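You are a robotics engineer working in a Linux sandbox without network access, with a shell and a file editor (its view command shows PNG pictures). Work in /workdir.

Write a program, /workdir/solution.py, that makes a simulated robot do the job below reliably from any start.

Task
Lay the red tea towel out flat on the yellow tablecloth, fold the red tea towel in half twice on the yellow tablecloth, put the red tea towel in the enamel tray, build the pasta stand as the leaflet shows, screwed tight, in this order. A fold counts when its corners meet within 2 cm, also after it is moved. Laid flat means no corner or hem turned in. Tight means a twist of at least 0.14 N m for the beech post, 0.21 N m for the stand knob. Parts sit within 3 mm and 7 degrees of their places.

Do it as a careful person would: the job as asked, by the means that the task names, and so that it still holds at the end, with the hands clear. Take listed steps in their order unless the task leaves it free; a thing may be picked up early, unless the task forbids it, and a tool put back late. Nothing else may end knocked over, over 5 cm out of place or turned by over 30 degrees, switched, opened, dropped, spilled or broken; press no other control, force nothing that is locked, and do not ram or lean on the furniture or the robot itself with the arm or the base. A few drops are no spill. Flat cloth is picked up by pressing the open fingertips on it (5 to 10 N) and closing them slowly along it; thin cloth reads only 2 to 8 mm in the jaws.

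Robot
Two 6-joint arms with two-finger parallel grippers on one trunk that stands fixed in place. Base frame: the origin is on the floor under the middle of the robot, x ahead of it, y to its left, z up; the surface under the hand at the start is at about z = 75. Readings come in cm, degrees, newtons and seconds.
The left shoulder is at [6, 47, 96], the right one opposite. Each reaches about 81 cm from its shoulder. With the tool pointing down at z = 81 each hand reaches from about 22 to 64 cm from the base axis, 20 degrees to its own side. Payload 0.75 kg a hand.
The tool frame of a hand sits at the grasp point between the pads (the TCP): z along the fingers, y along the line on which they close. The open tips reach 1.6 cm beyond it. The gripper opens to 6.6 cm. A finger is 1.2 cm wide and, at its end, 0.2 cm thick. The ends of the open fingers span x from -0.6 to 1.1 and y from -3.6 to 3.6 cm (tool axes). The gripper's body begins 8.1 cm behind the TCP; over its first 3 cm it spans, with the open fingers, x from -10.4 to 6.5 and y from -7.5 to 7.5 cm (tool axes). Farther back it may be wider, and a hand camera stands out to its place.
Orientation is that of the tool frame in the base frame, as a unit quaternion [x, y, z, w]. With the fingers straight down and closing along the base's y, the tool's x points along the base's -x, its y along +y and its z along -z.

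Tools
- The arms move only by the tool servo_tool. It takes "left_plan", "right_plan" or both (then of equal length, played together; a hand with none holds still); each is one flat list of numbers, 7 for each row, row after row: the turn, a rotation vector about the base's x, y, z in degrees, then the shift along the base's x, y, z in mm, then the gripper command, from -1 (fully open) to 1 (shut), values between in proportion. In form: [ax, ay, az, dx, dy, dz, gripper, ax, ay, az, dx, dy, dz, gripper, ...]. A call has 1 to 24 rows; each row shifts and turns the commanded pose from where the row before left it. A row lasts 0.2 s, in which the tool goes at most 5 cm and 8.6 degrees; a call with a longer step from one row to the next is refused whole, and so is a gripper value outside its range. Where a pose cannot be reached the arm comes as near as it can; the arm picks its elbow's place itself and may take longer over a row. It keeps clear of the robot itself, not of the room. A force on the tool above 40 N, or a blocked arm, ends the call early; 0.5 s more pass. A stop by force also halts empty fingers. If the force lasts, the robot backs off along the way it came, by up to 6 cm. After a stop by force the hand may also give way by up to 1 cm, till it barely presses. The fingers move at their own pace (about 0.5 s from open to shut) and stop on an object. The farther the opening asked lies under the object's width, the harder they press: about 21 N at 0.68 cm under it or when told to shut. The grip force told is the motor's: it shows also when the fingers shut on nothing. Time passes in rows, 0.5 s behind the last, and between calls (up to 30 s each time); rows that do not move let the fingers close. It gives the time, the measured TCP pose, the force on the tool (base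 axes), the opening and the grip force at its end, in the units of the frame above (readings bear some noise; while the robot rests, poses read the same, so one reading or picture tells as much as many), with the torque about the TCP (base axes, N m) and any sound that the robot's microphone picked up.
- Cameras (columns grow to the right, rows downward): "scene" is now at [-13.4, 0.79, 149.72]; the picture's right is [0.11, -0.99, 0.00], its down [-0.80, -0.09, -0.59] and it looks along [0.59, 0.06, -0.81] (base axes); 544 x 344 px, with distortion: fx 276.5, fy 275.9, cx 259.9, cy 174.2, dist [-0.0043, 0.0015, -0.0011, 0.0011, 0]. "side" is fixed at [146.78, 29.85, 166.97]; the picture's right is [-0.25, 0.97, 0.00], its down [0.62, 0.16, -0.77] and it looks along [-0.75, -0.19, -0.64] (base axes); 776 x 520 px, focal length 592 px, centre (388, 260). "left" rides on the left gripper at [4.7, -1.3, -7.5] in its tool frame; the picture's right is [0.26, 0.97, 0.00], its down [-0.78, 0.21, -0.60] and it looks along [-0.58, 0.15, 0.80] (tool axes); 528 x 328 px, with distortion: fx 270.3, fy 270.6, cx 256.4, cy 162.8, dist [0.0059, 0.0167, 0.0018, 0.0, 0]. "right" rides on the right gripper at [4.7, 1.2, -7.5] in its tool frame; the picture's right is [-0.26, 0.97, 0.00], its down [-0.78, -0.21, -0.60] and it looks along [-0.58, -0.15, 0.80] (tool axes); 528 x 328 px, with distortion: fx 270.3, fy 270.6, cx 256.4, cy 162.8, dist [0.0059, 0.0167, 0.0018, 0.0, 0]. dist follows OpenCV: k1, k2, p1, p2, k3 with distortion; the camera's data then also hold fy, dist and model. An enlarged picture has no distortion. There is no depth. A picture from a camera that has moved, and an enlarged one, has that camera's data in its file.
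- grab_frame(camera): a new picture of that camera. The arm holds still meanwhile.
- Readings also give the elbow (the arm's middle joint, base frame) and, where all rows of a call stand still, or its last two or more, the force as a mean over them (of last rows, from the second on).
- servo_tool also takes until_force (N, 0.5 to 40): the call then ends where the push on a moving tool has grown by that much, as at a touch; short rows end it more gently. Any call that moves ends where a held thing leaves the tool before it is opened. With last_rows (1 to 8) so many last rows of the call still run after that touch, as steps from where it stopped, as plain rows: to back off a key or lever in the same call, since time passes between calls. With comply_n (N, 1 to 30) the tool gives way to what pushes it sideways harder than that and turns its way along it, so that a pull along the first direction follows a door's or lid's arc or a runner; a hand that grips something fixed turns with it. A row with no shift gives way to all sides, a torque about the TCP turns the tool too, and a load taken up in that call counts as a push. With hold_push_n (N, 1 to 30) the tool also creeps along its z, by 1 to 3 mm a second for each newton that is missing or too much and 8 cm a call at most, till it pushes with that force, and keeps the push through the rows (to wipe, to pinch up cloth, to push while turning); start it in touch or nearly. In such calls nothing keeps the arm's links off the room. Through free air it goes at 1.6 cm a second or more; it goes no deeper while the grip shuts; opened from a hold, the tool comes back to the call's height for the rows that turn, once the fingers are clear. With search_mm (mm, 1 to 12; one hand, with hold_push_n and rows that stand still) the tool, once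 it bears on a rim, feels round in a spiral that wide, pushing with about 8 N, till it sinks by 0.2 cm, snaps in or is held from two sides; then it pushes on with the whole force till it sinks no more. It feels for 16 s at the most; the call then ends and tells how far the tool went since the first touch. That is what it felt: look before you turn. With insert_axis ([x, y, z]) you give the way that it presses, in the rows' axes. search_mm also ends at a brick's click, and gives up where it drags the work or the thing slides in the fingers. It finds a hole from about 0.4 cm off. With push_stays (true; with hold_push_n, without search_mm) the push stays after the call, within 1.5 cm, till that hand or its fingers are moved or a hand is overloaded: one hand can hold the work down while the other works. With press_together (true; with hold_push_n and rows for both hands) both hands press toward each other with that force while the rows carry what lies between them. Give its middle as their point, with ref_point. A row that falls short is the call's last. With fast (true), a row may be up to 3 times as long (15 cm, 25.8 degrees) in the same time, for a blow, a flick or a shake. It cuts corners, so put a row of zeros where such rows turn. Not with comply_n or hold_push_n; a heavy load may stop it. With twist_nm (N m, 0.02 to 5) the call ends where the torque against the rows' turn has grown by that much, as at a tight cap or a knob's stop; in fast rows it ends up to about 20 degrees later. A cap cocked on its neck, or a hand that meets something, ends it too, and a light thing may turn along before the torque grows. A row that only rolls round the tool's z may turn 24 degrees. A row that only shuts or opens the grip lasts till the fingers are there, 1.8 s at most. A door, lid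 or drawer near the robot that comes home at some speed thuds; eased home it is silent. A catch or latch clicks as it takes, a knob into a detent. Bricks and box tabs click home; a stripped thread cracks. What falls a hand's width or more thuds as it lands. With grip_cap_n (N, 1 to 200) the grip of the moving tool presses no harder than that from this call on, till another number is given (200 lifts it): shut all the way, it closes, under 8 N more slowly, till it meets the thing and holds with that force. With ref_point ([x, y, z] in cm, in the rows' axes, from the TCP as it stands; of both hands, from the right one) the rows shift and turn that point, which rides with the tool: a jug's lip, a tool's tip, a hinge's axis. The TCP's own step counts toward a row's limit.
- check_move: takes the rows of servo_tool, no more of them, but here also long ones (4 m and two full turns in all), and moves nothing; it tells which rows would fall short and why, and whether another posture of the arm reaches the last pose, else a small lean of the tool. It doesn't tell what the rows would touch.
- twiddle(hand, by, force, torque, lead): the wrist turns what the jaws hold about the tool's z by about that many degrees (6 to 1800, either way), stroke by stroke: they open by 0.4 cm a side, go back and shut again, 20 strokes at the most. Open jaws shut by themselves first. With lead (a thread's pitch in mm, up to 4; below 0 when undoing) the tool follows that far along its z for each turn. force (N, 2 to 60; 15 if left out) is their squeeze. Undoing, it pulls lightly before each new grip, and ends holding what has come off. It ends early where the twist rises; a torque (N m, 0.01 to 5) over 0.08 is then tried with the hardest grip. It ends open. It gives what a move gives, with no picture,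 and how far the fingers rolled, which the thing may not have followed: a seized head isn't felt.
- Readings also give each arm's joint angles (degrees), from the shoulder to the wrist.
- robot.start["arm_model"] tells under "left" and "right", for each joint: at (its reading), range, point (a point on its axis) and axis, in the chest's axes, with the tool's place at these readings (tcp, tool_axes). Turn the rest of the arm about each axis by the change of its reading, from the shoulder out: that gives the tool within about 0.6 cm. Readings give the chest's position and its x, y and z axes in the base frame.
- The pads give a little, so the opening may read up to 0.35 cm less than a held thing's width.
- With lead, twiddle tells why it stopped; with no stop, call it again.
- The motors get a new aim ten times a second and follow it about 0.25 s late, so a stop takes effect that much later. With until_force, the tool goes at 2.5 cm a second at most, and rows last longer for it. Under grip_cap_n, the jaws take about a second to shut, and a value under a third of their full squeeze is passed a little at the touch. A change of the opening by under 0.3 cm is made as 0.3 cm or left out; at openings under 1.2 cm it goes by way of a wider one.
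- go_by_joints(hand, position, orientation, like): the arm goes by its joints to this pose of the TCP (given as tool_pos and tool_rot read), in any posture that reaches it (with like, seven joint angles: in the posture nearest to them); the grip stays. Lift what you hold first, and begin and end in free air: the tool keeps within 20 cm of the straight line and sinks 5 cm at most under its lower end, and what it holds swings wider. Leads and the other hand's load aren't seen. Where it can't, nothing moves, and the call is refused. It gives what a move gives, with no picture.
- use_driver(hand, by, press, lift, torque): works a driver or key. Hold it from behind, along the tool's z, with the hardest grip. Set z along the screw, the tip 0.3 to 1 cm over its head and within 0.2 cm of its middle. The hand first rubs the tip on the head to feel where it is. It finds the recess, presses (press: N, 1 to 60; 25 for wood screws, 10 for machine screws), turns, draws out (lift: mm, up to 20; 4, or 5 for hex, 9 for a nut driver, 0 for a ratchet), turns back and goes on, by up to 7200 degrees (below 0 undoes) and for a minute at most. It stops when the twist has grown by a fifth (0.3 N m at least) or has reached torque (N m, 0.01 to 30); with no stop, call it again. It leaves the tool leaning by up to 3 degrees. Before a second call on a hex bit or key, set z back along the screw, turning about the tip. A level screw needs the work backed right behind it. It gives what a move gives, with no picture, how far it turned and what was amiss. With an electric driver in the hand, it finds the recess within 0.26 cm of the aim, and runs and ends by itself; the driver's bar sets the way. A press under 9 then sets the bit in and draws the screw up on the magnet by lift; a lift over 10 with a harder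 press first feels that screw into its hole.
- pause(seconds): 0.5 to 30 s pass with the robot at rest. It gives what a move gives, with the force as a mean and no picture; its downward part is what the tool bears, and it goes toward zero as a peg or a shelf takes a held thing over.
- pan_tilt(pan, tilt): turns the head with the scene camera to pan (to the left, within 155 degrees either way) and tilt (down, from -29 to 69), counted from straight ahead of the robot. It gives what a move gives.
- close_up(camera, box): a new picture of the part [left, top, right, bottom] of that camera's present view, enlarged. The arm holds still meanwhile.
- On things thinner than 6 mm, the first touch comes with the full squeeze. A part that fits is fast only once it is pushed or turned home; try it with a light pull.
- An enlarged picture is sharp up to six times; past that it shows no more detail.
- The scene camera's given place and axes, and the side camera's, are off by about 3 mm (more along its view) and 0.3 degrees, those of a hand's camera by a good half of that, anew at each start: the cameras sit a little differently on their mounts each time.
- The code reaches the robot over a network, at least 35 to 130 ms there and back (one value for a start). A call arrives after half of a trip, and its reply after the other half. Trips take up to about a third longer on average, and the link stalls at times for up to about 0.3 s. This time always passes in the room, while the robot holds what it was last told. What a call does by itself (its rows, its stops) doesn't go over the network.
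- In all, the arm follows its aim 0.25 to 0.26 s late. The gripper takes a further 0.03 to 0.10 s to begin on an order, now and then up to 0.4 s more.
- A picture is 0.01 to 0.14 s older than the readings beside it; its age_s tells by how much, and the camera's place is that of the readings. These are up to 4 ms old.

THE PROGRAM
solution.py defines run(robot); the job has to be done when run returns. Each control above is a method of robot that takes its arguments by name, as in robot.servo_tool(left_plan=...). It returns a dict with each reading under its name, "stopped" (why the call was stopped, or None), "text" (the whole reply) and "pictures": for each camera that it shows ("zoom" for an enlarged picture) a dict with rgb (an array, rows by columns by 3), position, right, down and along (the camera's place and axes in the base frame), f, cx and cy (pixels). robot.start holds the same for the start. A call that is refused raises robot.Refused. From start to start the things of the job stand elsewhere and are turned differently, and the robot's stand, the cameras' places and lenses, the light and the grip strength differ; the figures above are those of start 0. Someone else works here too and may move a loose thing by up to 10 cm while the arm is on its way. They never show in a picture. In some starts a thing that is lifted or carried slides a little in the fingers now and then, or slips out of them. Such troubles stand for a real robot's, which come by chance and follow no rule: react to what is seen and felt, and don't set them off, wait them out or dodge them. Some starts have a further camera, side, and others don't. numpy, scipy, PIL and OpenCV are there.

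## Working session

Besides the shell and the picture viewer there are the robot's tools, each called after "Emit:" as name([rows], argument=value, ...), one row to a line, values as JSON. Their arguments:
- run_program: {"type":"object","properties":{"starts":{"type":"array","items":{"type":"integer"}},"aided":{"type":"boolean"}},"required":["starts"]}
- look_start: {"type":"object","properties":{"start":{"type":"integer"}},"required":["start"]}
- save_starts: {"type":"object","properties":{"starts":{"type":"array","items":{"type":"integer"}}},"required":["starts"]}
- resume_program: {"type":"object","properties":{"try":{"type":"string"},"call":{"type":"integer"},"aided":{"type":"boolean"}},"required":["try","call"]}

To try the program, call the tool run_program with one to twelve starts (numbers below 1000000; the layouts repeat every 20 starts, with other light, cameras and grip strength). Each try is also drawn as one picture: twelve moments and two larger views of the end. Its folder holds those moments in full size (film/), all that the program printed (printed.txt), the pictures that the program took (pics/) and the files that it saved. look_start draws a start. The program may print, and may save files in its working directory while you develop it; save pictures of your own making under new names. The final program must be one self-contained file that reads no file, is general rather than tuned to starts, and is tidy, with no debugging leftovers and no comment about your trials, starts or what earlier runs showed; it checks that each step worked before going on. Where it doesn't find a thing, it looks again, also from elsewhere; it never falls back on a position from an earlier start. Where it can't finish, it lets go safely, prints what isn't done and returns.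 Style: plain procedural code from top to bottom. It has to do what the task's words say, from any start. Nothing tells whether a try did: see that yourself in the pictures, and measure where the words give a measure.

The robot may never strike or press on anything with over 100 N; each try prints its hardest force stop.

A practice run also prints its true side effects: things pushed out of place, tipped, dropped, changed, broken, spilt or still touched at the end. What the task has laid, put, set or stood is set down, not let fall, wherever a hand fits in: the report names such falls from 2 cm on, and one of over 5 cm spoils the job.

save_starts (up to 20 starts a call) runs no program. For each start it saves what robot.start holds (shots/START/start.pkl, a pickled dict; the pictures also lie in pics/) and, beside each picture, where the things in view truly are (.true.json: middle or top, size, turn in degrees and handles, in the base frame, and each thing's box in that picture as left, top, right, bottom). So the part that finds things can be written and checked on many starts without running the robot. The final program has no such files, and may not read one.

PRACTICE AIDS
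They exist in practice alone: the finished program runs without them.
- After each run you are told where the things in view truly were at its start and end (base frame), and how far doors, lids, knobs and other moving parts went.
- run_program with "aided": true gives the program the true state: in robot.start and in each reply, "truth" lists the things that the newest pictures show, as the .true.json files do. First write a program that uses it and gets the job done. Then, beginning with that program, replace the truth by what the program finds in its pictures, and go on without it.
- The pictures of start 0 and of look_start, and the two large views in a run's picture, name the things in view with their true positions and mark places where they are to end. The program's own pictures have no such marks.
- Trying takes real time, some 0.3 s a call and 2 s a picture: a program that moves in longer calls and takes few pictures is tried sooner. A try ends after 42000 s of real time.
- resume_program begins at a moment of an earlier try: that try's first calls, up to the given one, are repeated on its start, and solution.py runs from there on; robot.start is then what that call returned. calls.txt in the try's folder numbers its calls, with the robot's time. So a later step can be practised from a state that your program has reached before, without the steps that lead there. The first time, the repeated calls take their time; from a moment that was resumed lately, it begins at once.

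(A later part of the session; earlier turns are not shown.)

View /workdir/tmp/m.png

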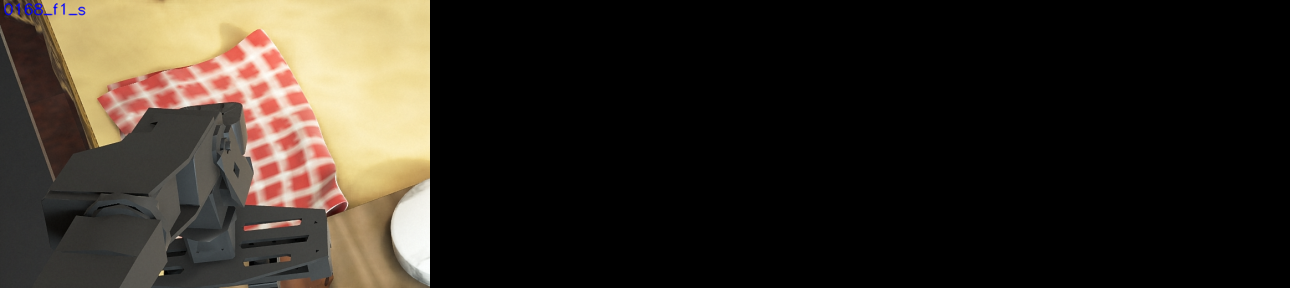

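```bash
cd /workdir && wc -l src/*.py && cat src/towel.py
```

```text
    65 src/_e.py
   174 src/cloth.py
   414 src/core.py
    57 src/dev.py
    34 src/e1.py
    30 src/e10.py
    36 src/e11.py
    31 src/e12.py
    25 src/e13.py
    21 src/e14.py
    37 src/e15.py
    42 src/e16.py
    22 src/e17.py
    49 src/e18.py
    43 src/e19.py
    28 src/e2.py
    27 src/e20.py
    26 src/e21.py
     5 src/e22.py
    14 src/e23.py
     7 src/e24.py
     9 src/e25.py
     5 src/e26.py
    17 src/e27.py
     8 src/e28.py
    11 src/e29.py
    33 src/e3.py
    15 src/e30.py
    16 src/e31.py
     6 src/e32.py
    20 src/e33.py
     9 src/e34.py
    15 src/e35.py
     4 src/e36.py
     7 src/e37.py
    40 src/e4.py
    71 src/e5.py
    56 src/e6.py
    24 src/e7.py
    23 src/e8.py
    25 src/e9.py
    35 src/exp1.py
    26 src/exp2.py
    40 src/main.py
   222 src/parts.py
    13 src/s1.py
     5 src/s10.py
     8 src/s2.py
    27 src/s3.py
     8 src/s4.py
    16 src/s5.py
    14 src/s6.py
    44 src/s7.py
    11 src/s8.py
    10 src/s9.py
   597 src/stand.py
     5 src/t1.py
   522 src/towel.py
   355 src/vision.py
    58 src/x.py
  3617 total


# ---------------------------------------------------------------- handling the towel

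FINGERTIP = vec(0.35, 0, TIP)
INSET = 1.6  # how far from its ends an edge is held
DRAG = 15.0  # the pull on dragged cloth, as the length of cloth that weighs as much
BITE = {1: 4.7, 2: 5.0}
OVER = 5.3
SLACK = 2.6
SQUEEZE = 8  # N; a harder grip snags the cloth


def fingertips(hand, point, height, yaw, tilted=False):
    """The tool pose with the fingertips at that height over point, closing across yaw; the fingers lean only as far as the reach asks."""
    point = at_height(point, TABLE + height)
    out, tilt = bearing(point - shoulder(hand)), tilted * np.clip(32 - 3.5 * np.hypot(max(point[0] - S["edge"], 0), max(height - 2, 0)), 0, 32)
    toward = out + wrap(yaw - out, 180) * (height < 1 or tilted)
    least = 3 * max(height - 38, 0) - 3 * max(21 - apart(point, shoulder(hand)), 0) * (1 < height < 15 and not tilted)
    for lean in range(32 if hand == "right" and height < 1 else int(least), 84, 2):
        R = rot((0, tilt, 0)) @ rot(lean * heading(toward - 90)) @ tool(yaw)
        if norm(point - R @ (FINGERTIP + 20 * UP) - shoulder(hand)) < REACH - np.clip(2.2 - height / 8, 1, 2):
            break
    return point - R @ FINGERTIP, R


def tips(hand):
    p, R = pose(hand)
    return p + R @ FINGERTIP


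def yaw_of(hand):
    return bearing(pose(hand)[1][:, 1]) - 90


def on_table(x, y):
    """A place on the tablecloth, counted from the table's edge and from the board with the stand's parts."""
    return vec(S["edge"] + x, S["board"] + y, TABLE)


def hover(goals, opening):
    """Brings the fingertips to just above the towel, {hand: the pose 0.7 cm over it}, and makes sure that it still lies as last seen."""
    goals = {hand: (p - 0.7 * at_height(R[:, 2], 0), R) for hand, (p, R) in goals.items()}
    travel({hand: (p + 4 * UP, R) for hand, (p, R) in goals.items()}, TABLE + 8, opening=opening)
    need(not vacated(S["towel"]), "the towel has been moved")
    reach(goals, 0.5, 2.0)


def bear(plans, push, **options):
    """Plays rows, {hand: rows}, while the fingertips keep up a push on the cloth."""
    stopped = call("servo_tool", **{hand + "_plan": rows for hand, rows in plans.items()}, hold_push_n=push, insert_axis=[0, 0, -1], **options)["stopped"]
    hs('bear')
    for hand in plans:
        pushed(hand, -UP)
    return not stopped


def press(slopes, push):
    """Presses the open fingertips on the cloth, and turns each hand till its closing line has its slope, {hand: degrees}."""
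    for k in range(4):
        lines = {hand: pose(hand)[1][:, 1] for hand in slopes}
        turns = {hand: turn_onto(y, unit(at_height(y, 0)) + np.radians(slopes[hand]) * UP) for hand, y in lines.items()}
        if k and all(norm(rotvec(turns[hand])) < 0.4 and S["force"][hand][2] > 0.7 * push for hand in slopes):
            break
        bear({hand: row((ORIGIN, LEVEL), (ORIGIN, turn), S["grip"][hand]) + still([S["grip"][hand]] * (2 if k else 4))
              for hand, turn in turns.items()}, push, push_stays=True)


def close_along(drifts, push, gentle):
    """Shuts the pressed fingers slowly, those of the gentle hands with less force; each hand goes along by its drift for each cm that they shut."""
    for _ in range(3):
        start = max(S["opening"][hand] for hand in drifts)
        openings = [start, *np.arange(start - 0.55, 1.2, -0.55), 0]
        plans = {hand: [row((ORIGIN, LEVEL), ((a - max(b, 0.6)) * drift, LEVEL), max(b, 1.25 * (hand in gentle))) for a, b in zip(openings, openings[1:])]
                 for hand, drift in drifts.items()}
        if bear({hand: sum(rows, []) + [0.0] * 6 + rows[-1][6:] for hand, rows in plans.items()}, push):
            break
    if gentle:
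        bear({hand: still([0] * 3) for hand in gentle}, 1.5, grip_cap_n=SQUEEZE)
    S["grip"].update(dict.fromkeys(drifts, 0))


def unjam(hands):
    """Cloth that stands crosswise keeps the jaws from gripping; it falls in line when they open a little and shut again."""
    for _ in range(2):
        jammed = [hand for hand in hands if S["opening"][hand] > 0.45 + angle(pose(hand)[1][:, 2], -UP) / 120]
        if jammed:
            bear({hand: still([2.2, 0]) for hand in jammed}, 5)


def gather(edges, layers=1, gentle=(), bite=5.4):
    """Takes the cloth by its edge, {hand: (point, the way inward)}: one finger pins it that far in, and the other sweeps the edge up to that."""
    goals, slopes, gap = {}, {}, min(OPEN - bite, 0.9)
    for hand, (point, inward) in edges.items():
        yaw = bearing(inward) + (90 if angle(inward, heading(bearing(point - shoulder(hand)) - 60)) < 130 else -90)
        goals[hand] = fingertips(hand, point + (bite - gap) / 2 * inward, 0.7, yaw)
        slopes[hand] = max(0.8 * layers - 0.3, 0) * np.sign(goals[hand][1][:, 1] @ inward)
    hover(goals, bite + gap)
    press(slopes, 7)
    close_along({hand: inward / 2 for hand, (_, inward) in edges.items()}, 7, gentle)
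    need(min(S["opening"][hand] for hand in edges) > 0.15, "a hand did not get hold of the towel")


def stroke(path, turn=0.0):
    """The left hand presses its shut fingertips on the towel and slides it along the path, turning with it."""
    yaws = bearing(path[0] - shoulder("left")) + turn * np.linspace(-0.5, 0.5, len(path))
    hover({"left": fingertips("left", path[0], 0.7, yaws[0])}, 0)
    bear({"left": still([0] * 5)}, 4, push_stays=True)
    for point, yaw in [*zip(path[1:], yaws[1:]), (path[-1], yaws[-1])]:
        if apart(point, tips("left")) > 0.7:
            p, R = fingertips("left", point, 0.7, yaw)
            move("left", p + (tips("left")[2] - TABLE - 0.7) * UP, R, 0.9, rest=0, hold_push_n=4, insert_axis=[0, 0, -1], push_stays=True)
            pushed("left", -UP)
            hs('stroked')
    rise(["left"], TABLE + 5, rest=0)


def let_go(*hands, width=5.0):
    S["grip"].update(dict.fromkeys(hands, width))
    call("servo_tool", **{hand + "_plan": still([width]) for hand in hands}, grip_cap_n=200)


def aside(*hands):
    """Takes hands just out of the scene camera's view of the towel."""
    spots = dict(left=(vec(25, 13, -3), tool(25)), right=(vec(20, 35, -3), tool(70)))
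    goals = {hand: (shoulder(hand) + p, R) for hand, (p, R) in spots.items() if hand in hands and norm(shoulder(hand) + p - pose(hand)[0]) > 3}
    if goals:
        travel(goals, TABLE + 9, 4.7)


def let_down():
    """Sets down on the table what the hands may still hold of the towel, and takes them aside."""
    heights = {hand: tips(hand)[2] - TABLE for hand in HANDS if S["grip"][hand] == 0 and S["opening"][hand] > 0.08}
    if max(heights.values(), default=0) > 4.5:
        aside(*(hand for hand in HANDS if hand not in heights))
        by = (on_table(8, 11) - tips(max(heights))) * (max(heights.values()) > 12)
        carry({hand: [fingertips(hand, tips(hand) + by, h, yaw_of(hand)) for h in (height, 3)] for hand, height in heights.items()}, 3)
    if heights:
        let_go(*heights)
    aside(*HANDS)


def see_table():
    return look("scene", box_corners((20, 68), (4, 62), (TABLE,)))


def vacated(outline):
    """Whether bare tablecloth now shows within the outline of a thing."""
    bare = table_map(see_table(), outline[0, 2])["bare"]
    within = cv2.erode(filled(cells(outline), bare).astype(np.uint8), disc(0.6))
    log('vacated', within[bare].sum() * CELL ** 2)
    return within[bare].sum() * CELL ** 2 > 12


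def towel_in(pic):
    """The towel's outline and middle, its corners counter-clockwise from the near right one, and the most that is missing of their tips."""
    shown = table_map(pic)["towel"].astype(np.uint8)
    outline = S["towel"] = places(largest(shown))
    need(len(outline) > 100, "the towel is not to be seen")
    corners = places(four_corners(cells(outline)))
    corners, cut = sharp_corners(outline, np.roll(corners, -np.argmin(corners[:, 0] + corners[:, 1]), 0))
    middle = places(cv2.minMaxLoc(cv2.distanceTransform(shown, cv2.DIST_L2, 3))[3][::-1])
    tw('seen', corners)
    return dict(pic=pic, outline=outline, middle=middle, corners=corners, cut=cut)


def see_towel():
    let_down()
    return towel_in(see_table())


def see_tray():
    let_down()
    tray = tray_in(see_table())
    if not tray:
        park()
        tray = tray_in(look("scene", box_corners((20, 75), (25, 76), (TABLE,))))
    log('tray', tray)
    need(tray, "the tray is not to be seen")
    return tray


def area_in(outline):
    return cv2.contourArea(outline[:, :2].astype(np.float32))


def same_place(tray, other, within):
    return apart(tray[0], other[0]) < within and abs(wrap(tray[1] - other[1], 180)) < 5 * within


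def move_tray(goal):
    """Slides the tray by its outer wall to the goal, and notes where it first stood."""
    tray = see_tray()
    if not same_place(tray, goal, 2):
        (p0, R0), (p1, R1) = ((at_height(c + heading(yaw + 90) * TRAY[1] / 2, TABLE + RIM + 0.2), tool(yaw)) for c, yaw in (tray, goal))
        travel({"left": (p0 + 4 * UP, R0)}, TABLE + 10, opening=4)
        need(not vacated(rectangle(tray[0] + RIM * UP, tray[1], TRAY)), "the tray has been moved")
        reach({"left": (p0, R0)}, step=1.5)
        S.setdefault("home", tray)
        grip("left", 0)
        reach({"left": (p1 + 0.2 * UP, R1)}, step=1.2)
        let_go("left", width=4)
        need(same_place(see_tray(), goal, 2), "the tray did not come along")


def both(steps, step=2.5, exact=False, tilted=False, **options):
    """Both hands carry the towel; each step gives the places of the right and the left fingertips."""
    paths = {hand: [fingertips(hand, pair[k], pair[k][2] - TABLE, bearing(pair[1] - pair[0]) + S["twist"][hand], tilted) for pair in steps]
             for k, hand in enumerate(("right", "left"))}
    need(carry(paths, step, **options), "the towel slipped from a hand")
    for _ in range(2 * exact):
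        hs('  exact?')
        paths = {hand: path[-1:] for hand, path in paths.items() if norm(pose(hand)[0] - path[-1][0]) > 0.4}
        need(not paths or carry(paths, 1.0), "the towel slipped from a hand")


def both_tips():
    return np.array([tips("right"), tips("left")])


def raised(pair, x, height):
    """Two places on the table, moved ahead by x and lifted to height; either may differ between the two."""
    return np.c_[pair[:, 0] + x, pair[:, 1], np.zeros(2) + TABLE + height]


def take_edge(towel, bite, layers=1, rolled=False):
    """Both hands gather the near edge at its ends, the left of which may be rolled in, and lift it."""
    corners = towel["corners"]
    v = unit(corners[3] - corners[0])
    u = np.cross(v, UP)
    ahead, beside = (towel["outline"] - corners[0]) @ u, (towel["outline"] - corners[0]) @ v
    right = corners[0] + (INSET + beside[(abs(ahead - bite) < 1) & (beside < 4)].max(initial=0)) * v
    gather(dict(right=(right, u), left=(corners[3] - (INSET + 0.6 * rolled) * v, u)), layers, HANDS[:rolled], bite)
    unjam(HANDS[rolled:])
    hs('pinched')
    S["twist"] = {hand: wrap(yaw_of(hand) - bearing(tips("left") - tips("right"))) for hand in HANDS}
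    held, back = both_tips(), min(both_tips()[:, 0].min() - S["edge"] - 0.5, 7)
    both([raised(held, -0.5, 1.5)], 1.2, rest=0)
    both([raised(held, -back / 2, 4.5), raised(held, -back, 6)], 1.2, True)


def level_pair(x, y, span):
    return np.array([on_table(x, y), on_table(x, y + span)])


def spread(most):
    """Moves the left hand away from the right one till that feels the pull of the edge between them; returns the span at which it is just taut."""
    way, slack, pull = unit(at_height(tips("left") - tips("right"), 0)), S["force"]["right"], 0
    while apart(tips("left"), tips("right")) < most and pull < 2:
        need(not shift("left", 1.0 * way)["stopped"] and min(S["opening"].values()) > 0.08, "the towel slipped from a hand")
        pull = max((S["force"]["right"] - slack) @ way, 0)
        hs('spread')
    return apart(tips("left"), tips("right")) - pull / 8 + 0.1


# ---------------------------------------------------------------- laying flat and folding

FLING = ((10, 0.8, 37.5), (20, 1.6, 37.5), (25, 2, 37.2), (25, 2, 34.5), (22, 2, 27), (18, 2, 20), (13, 2, 14), (9, 2, 9), (5, 1.5, 5.5), (1.5, 1.5, 4), (-2, 1.5, 3.8))
TURN = ((27.4, 28), (33.5, 25.3), (37.3, 21), (37.5, 16))


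def is_flat(towel):
    short = np.tile(TOWEL, 2) - sides_of(towel["corners"])
    log('flat?', short, towel["cut"], area_in(towel["outline"]) / np.prod(TOWEL))
    return towel["cut"] < 0.9 and short.max() < 2.2 and area_in(towel["outline"]) > 0.9 * np.prod(TOWEL)


def lies_along(towel):
    """Whether the towel lies at about its full length, with a short edge toward the robot."""
    corners = towel["corners"]
    return (sides_of(corners) > (29.5, 0, 25, 11)).all() and abs(bearing(corners[1] - corners[0])) < 45


def tip_of(towel, way):
    """The point of the towel that lies farthest that way, and the way inward from it."""
    outline = towel["outline"]
    tip = outline[np.argmax(outline @ way)]
    return tip, unit(outline[abs(np.linalg.norm(outline - tip, axis=1) - 5) < 1].mean(0) - tip)


def draw_out(by):
    """Lifts the towel by what the left hand holds and lays it down trailing, that far off its usual place; returns the tip that hung lowest."""
    held, yaw, start = tips("left"), yaw_of("left"), on_table(-1.5, 8) + by
    up = [(held, 3, yaw), (0.7 * held + 0.3 * start, 25, yaw), (0.2 * held + 0.8 * start, 46, 90), (start, 46, 90)]
    for way in (up, [(start + run * heading(8), 46 - 0.9 * run, 100) for run in (23, 47)]):
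        need(carry({"left": [fingertips("left", *at) for at in way]}, rest=4), "the towel slipped from the hand")
    hs('rope')
    return tip_of(towel_in(see_table()), heading(190))


def take_diagonal(towel):
    """Gets two opposite corners out of a heap: what hangs lowest is a corner, and what hangs lowest from a corner is the opposite one."""
    way, by, goal = heading(np.random.uniform(-60, 20)), ORIGIN, on_table(4, 2)
    gather(dict(left=(towel["middle"] - 2.4 * way, way)), 0, HANDS, 5.7)
    for k in range(7):
        tip, inward = draw_out(by)
        if k == 0 or apart(tip, tips("left")) < 36 + 4 * (S["opening"]["left"] > 0.33):
            gather(dict(left=tip_of(see_towel(), heading(190 + 35 * (-1) ** k))), 1, HANDS)
            by = ORIGIN
        elif apart(tip, goal) > 3:
            by = by + goal - tip
        else:
            return gather(dict(right=(tip, heading(np.clip(bearing(inward), -10, 12)))), 1, HANDS)
    raise Failed("no corner of the towel came free")


def take_corners(towel):
    """Lays the towel down from its diagonal, which shows its other corners, and takes the one next to the right hand's."""
    take_diagonal(towel)
    hs('pinched')
    S["twist"] = dict.fromkeys(HANDS, 0)
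    ways = dict(right=((tips("right"), 4), (on_table(6, 4), 26), (on_table(4.5, 2.5), 31)), left=((on_table(41, 14), 8), (on_table(36, 20), 26), (on_table(24, 34), 31)))
    need(carry({hand: [fingertips(hand, *at, 95) for at in way] for hand, way in ways.items()}), "the towel slipped from a hand")
    both([raised(level_pair(4.5, 2.5, 39), 0, 31)], rest=5)
    sv('diag')
    both([raised(level_pair(4.5, 2.5, span), x, height) for span, x, height in ((39, 0, 25), (39, 9, 14), (33, 17, 6))])
    let_go("left")
    aside("left")
    gather(dict(left=tip_of(towel_in(see_table()), heading(215))), 1, HANDS)
    hs('pinched')
    need(carry({"left": [fingertips("left", tips("left") + vec(4, 3, 0), 8, 100)]}), "the towel slipped from the hand")


def fling_out():
    """Hangs the towel by the edge that the hands hold and swings it out onto the tablecloth, so that this edge falls over the table's."""
    pair = level_pair(3.7, 3, min(apart(*both_tips()), 20))
    both([raised(pair, 8, 14), raised(pair, 8, 28), raised(pair, 0, 37.5)], 3.5)
    pair[1] = pair[0] + vec(-1, spread(TOWEL[1] - 3.5), 0)
    both([raised(pair, 0, 37.5)], 1.5)
    call("pause", seconds=1.0)
    hs('hang'); tw('hang', None, 0)
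    both([raised(pair + vec(0, y, 0), x, height) for x, y, height in FLING], 14.5, fast=True)
    let_go(*HANDS)
    attempt(draw_up, TOWEL[0])


def draw_on(corners, by):
    """Draws the towel away from the robot by the middle of its far edge."""
    start = corners[1:3].mean(0) - 1.5 * np.cross(unit(corners[2] - corners[1]), UP)
    stroke([start, start + np.clip(by, 2, 12) * heading(0)])


def draw_up(length):
    """Draws the towel's near edge up over the table's edge, which turns out hems and corners."""
    corners = see_towel()["corners"]
    draw_on(corners, S["edge"] + 2.5 + length * unit(corners[2] - corners[1])[1] - corners[1:3, 0].min())


def inside_corner(corners, k):
    return corners[k] + 2 * (unit(corners[k - 1] - corners[k]) + unit(corners[k - 3] - corners[k]))


def bring_near():
    """Slides the towel till both hands can take its near edge, and returns what is seen of it then."""
    goal = on_table(3.2, 2.6)
    for _ in range(5):
        towel = see_towel()
        corners = towel["corners"]
        if corners[::3, 0].min() < goal[0] - 1.9:
            draw_on(corners, goal[0] + 1 - corners[::3, 0].min())
        elif apart(corners[0], shoulder("right")) > apart(goal, shoulder("right")) + 1.5 or corners[0, 1] < goal[1] - 1.6:
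            stroke(inside_corner(corners, 0) + np.array([ORIGIN, goal - corners[0]]), -np.clip(bearing(corners[1] - corners[0]), -35, 35))
        else:
            return towel
    raise Failed("the towel is not where both hands reach it")


def lay_flat():
    """Shakes the towel out by its near edge; if that is not free, or three such shakes have not helped, by two corners."""
    towel = see_towel()
    if not (lies_along(towel) and is_flat(towel)):
        S["shakes"] = (S.get("shakes", 0) + 1) % 4 * lies_along(towel)
        if S["shakes"]:
            take_edge(bring_near(), 5.4, rolled=True)
        else:
            take_corners(towel)
        fling_out()
        towel = see_towel()
        need(lies_along(towel) and is_flat(towel), "the towel does not lie flat")
    checkpoint('flat')
    return towel


def sag(height):
    """How much longer dragged cloth is than the level way to the hand that holds it at that height."""
    return np.sqrt(height ** 2 + 2 * DRAG * height) - DRAG * np.arccosh(1 + height / DRAG)


def trailing(length):
    """How much cloth trails from each hand, as far as its end is to be seen."""
    outline, held = places(largest(table_map(see_table())["towel"])), both_tips()
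    v = unit(at_height(held[1] - held[0], 0))
    ahead, beside = (outline - held.mean(0)) @ np.cross(v, UP), (outline - held.mean(0)) @ v
    hang = vec(*(ahead[abs(beside - side * apart(*held) / 3) < 1.5].max(initial=0) for side in (-1, 1))) + sag(held[:, 2] - TABLE)
    hs('taken'); tw('taken'); log('hang', hang)
    return np.where(abs(length - 4.8 - hang) < 3.5, hang, length - 4.8) - 0.2


def hang_up(towel, length, width, layers):
    """Hangs the towel by its near edge; returns the places on the table's edge for the two hands, and about how much cloth hangs from each."""
    take_edge(towel, BITE[layers], layers)
    hang, pair = trailing(length) - vec(0.3, 0), level_pair(-0.5, 1.8 + INSET, width - 2 * INSET - 0.7)
    both([raised(pair, 6, 0.45 * hang), raised(pair, 8, 0.8 * hang)], 3, rest=0)
    both([raised(pair, 7, hang + 1), raised(pair, 3, hang + 3)], 1.2, True, rest=5)
    hs('hang'); tw('hang', None, 0)
    return pair, hang


def overhang(pattern, guess):
    """Where the towel's sides cross the table's edge, and how much of each hangs over it, judged by the pattern."""
    pic, x = see_table(), S["edge"] - 0.5
    outline = places(largest(table_map(pic)["towel"]))
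    beside = outline[abs(outline[:, 0] - x - 1.5) < 0.5, 1]
    need(len(beside) and np.ptp(beside) > 15, "the towel does not trail over the table's edge")
    sides = np.array([(x, beside.min(), TABLE), (x, beside.max() + 0.4, TABLE)])
    return sides, place_in(pattern, stripes(pic, sides + heading(0), heading(0), 5)[0], np.mean(guess) + 1) - 1


def lay_down(pair, hang, length, pattern):
    """Lets the towel's end down beside the table and draws it out over that, till a little less hangs over than the hands hold of the other end."""
    goal = OVER
    both([raised(pair, -2.1, hang + 2.5), raised(pair, -2.1, hang - goal - 6)], 1.5, True)
    hs('dip'); tw('dip')
    both([raised(pair, *np.outer(heading(slope)[:2], hang - goal - spare)) for slope, spare in ((75, 6), (55, 5.5), (35, 4.5), (22, 3.5), (18, 0.7))], 1.5, True)
    over = goal + 0.5
    for _ in range(3):
        sides, over = overhang(pattern, over)
        hs('drawn'); tw('drawn'); log('over', over, 'goal', goal, 'sides', sides[:, 1])
        pull = np.maximum(over - goal, 0)
        if pull.max() < 0.9:
            break
        both([both_tips() + np.outer(pull, heading(0))], 1.0, True)
        over = over - 0.7 * pull
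    return over


def lay_over(over, hang, length, width, pattern):
    """Comes back over the lower half and lets the edge fall over the table's."""
    top = hang - length / 2 - SLACK
    both([raised(both_tips(), S["edge"] + length / 2 - over + 0.3 * top - both_tips()[:, 0], top)], 1.5, rest=2)
    sides, over = overhang(pattern, over + 0.3)
    hs('upright'); tw('upright'); log('OVER', over, 'sides', sides[:, 1], 'hang', hang)
    pair = sides.mean(0) + np.outer(0.6 + vec(-1, 1) * (width / 2 - INSET), heading(90))
    way = [(np.maximum(length / 2 - over - back * top, -0.5), np.maximum(height * top, 1.4)) for back, height, _ in map(heading, (80, 50, 25, 0))]
    both([raised(pair, *at) for at in way], 1.5, tilted=True)
    hs('low'); tw('low')
    both([raised(pair, np.clip(length - hang + 0.6 - over, -1.2, 0), 1.1)], 1.0, True, True)
    hs('over'); tw('over')
    let_go(*HANDS, width=2.6)
    tw('open')
    follow(lines({hand: [(pose(hand)[0] + by, pose(hand)[1]) for by in (vec(-0.3, 0, 1), vec(-1.6, 0, 1.4))] for hand in HANDS}, 0.8))
    hs('push'); tw('push')
    follow(lines({hand: [(pose(hand)[0] + by, pose(hand)[1]) for by in (vec(0.3, 0, 3), vec(2, 0, 8))] for hand in HANDS}, 2.5), rest=0)


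def measures(towel, *size):
    """The towel, which has to have that length and width."""
    log('sides', sides_of(towel["corners"]), towel["cut"], area_in(towel["outline"]) / np.prod(size)); errs('now')
    need(abs(sides_of(towel["corners"]) - np.tile(size, 2)).max() < 2.5, "the towel does not lie evenly")
    return towel


def fold(length, width, layers):
    """Folds the towel in half, with the crease at its far side."""
    towel = measures(bring_near(), length, width)
    pattern = pattern_of(towel)
    lengths = np.clip(vec(len(pattern[0]), len(pattern[4])) / 10, length, length + 2)
    pair, hang = hang_up(towel, length, width, layers)
    lay_over(lay_down(pair, hang, lengths, pattern), hang, lengths, width, pattern)


def turn_round():
    """Drags the once folded towel round by the left end of its crease, till its right side faces the robot."""
    corners = measures(see_towel(), TOWEL[0] / 2, TOWEL[1])["corners"]
    stroke([inside_corner(corners, 2), *(on_table(*at) for at in TURN)], -60)


def draw_into_tray():
    """Takes the folded towel by the middle of its crease and draws it round in a bow and over the tray's rim."""
    corners = measures(see_towel(), TOWEL[1] / 2, TOWEL[0] / 2)["corners"]
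    (middle, yaw), out = see_tray(), np.cross(unit(corners[2] - corners[1]), UP)
    gather({"left": (corners[1:3].mean(0), -out)}, 4, bite=5.7)
    start, ahead, side = at_height(tips("left"), TABLE), heading(yaw + 90), heading(yaw)
    bend = max((middle - start) @ side, 6)
    bow = np.array([start, start + bend * out, start + bend * (out + ahead)])
    path = [(start + 1.5 * out, 2, out)]
    path += [(vec((1 - t) ** 2, 2 * t * (1 - t), t ** 2) @ bow, 6, (1 - t) * out + t * ahead) for t in (0.25, 0.5, 0.75, 1)]
    path += [(middle + by * ahead, height, ahead) for by, height in ((-15, 7), (-9, 7.5), (0, 6.5), (2.5, 3.5), (3.5, 2))]
    need(carry({"left": [fingertips("left", point, height, bearing(way) - 90) for point, height, way in path]}, 1.5), "the towel slipped from the hand")
    let_go("left", width=3.5)
    move("left", pose("left")[0] + 2.5 * ahead + UP, rest=0)
    rise(["left"], TABLE + 10, rest=0)
    middle, yaw = see_tray()
    outline = places(largest(table_map(see_table(), TABLE + 1)["towel"]))
    tw('in'); errs('in'); sz('in', middle, 13); log(abs((outline - middle) @ rot(yaw * UP)).max(0))
    need(len(outline) and (abs((outline - middle) @ rot(yaw * UP))[:, :2] < vec(*TRAY) / 2 + 1).all(), "the towel is not in the tray")


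def fold_and_stow():
    attempt(lay_flat, tries=8)
    attempt(fold, *TOWEL, 1)
    attempt(draw_up, TOWEL[0] / 2)
    checkpoint('fold1')
    attempt(turn_round)
    attempt(fold, TOWEL[1], TOWEL[0] / 2, 2)
    attempt(draw_up, TOWEL[1] / 2)
    checkpoint('fold2')
    attempt(draw_into_tray)


def tidy_towel():
    """Slides the tray aside to make room for the towel's steps, and back after them."""
    let_down()
    S["edge"], S["board"] = free_area(table_map(see_table(), TABLE))
    log('edge', S["edge"], S["board"])
    attempt(move_tray, (on_table(24, TOWEL[1] + 10.7 + TRAY[1] / 2), 0))
    try:
        attempt(fold_and_stow, tries=2)
    finally:
        if "home" in S:
            attempt(move_tray, S["home"])
    checkpoint('towel')
```

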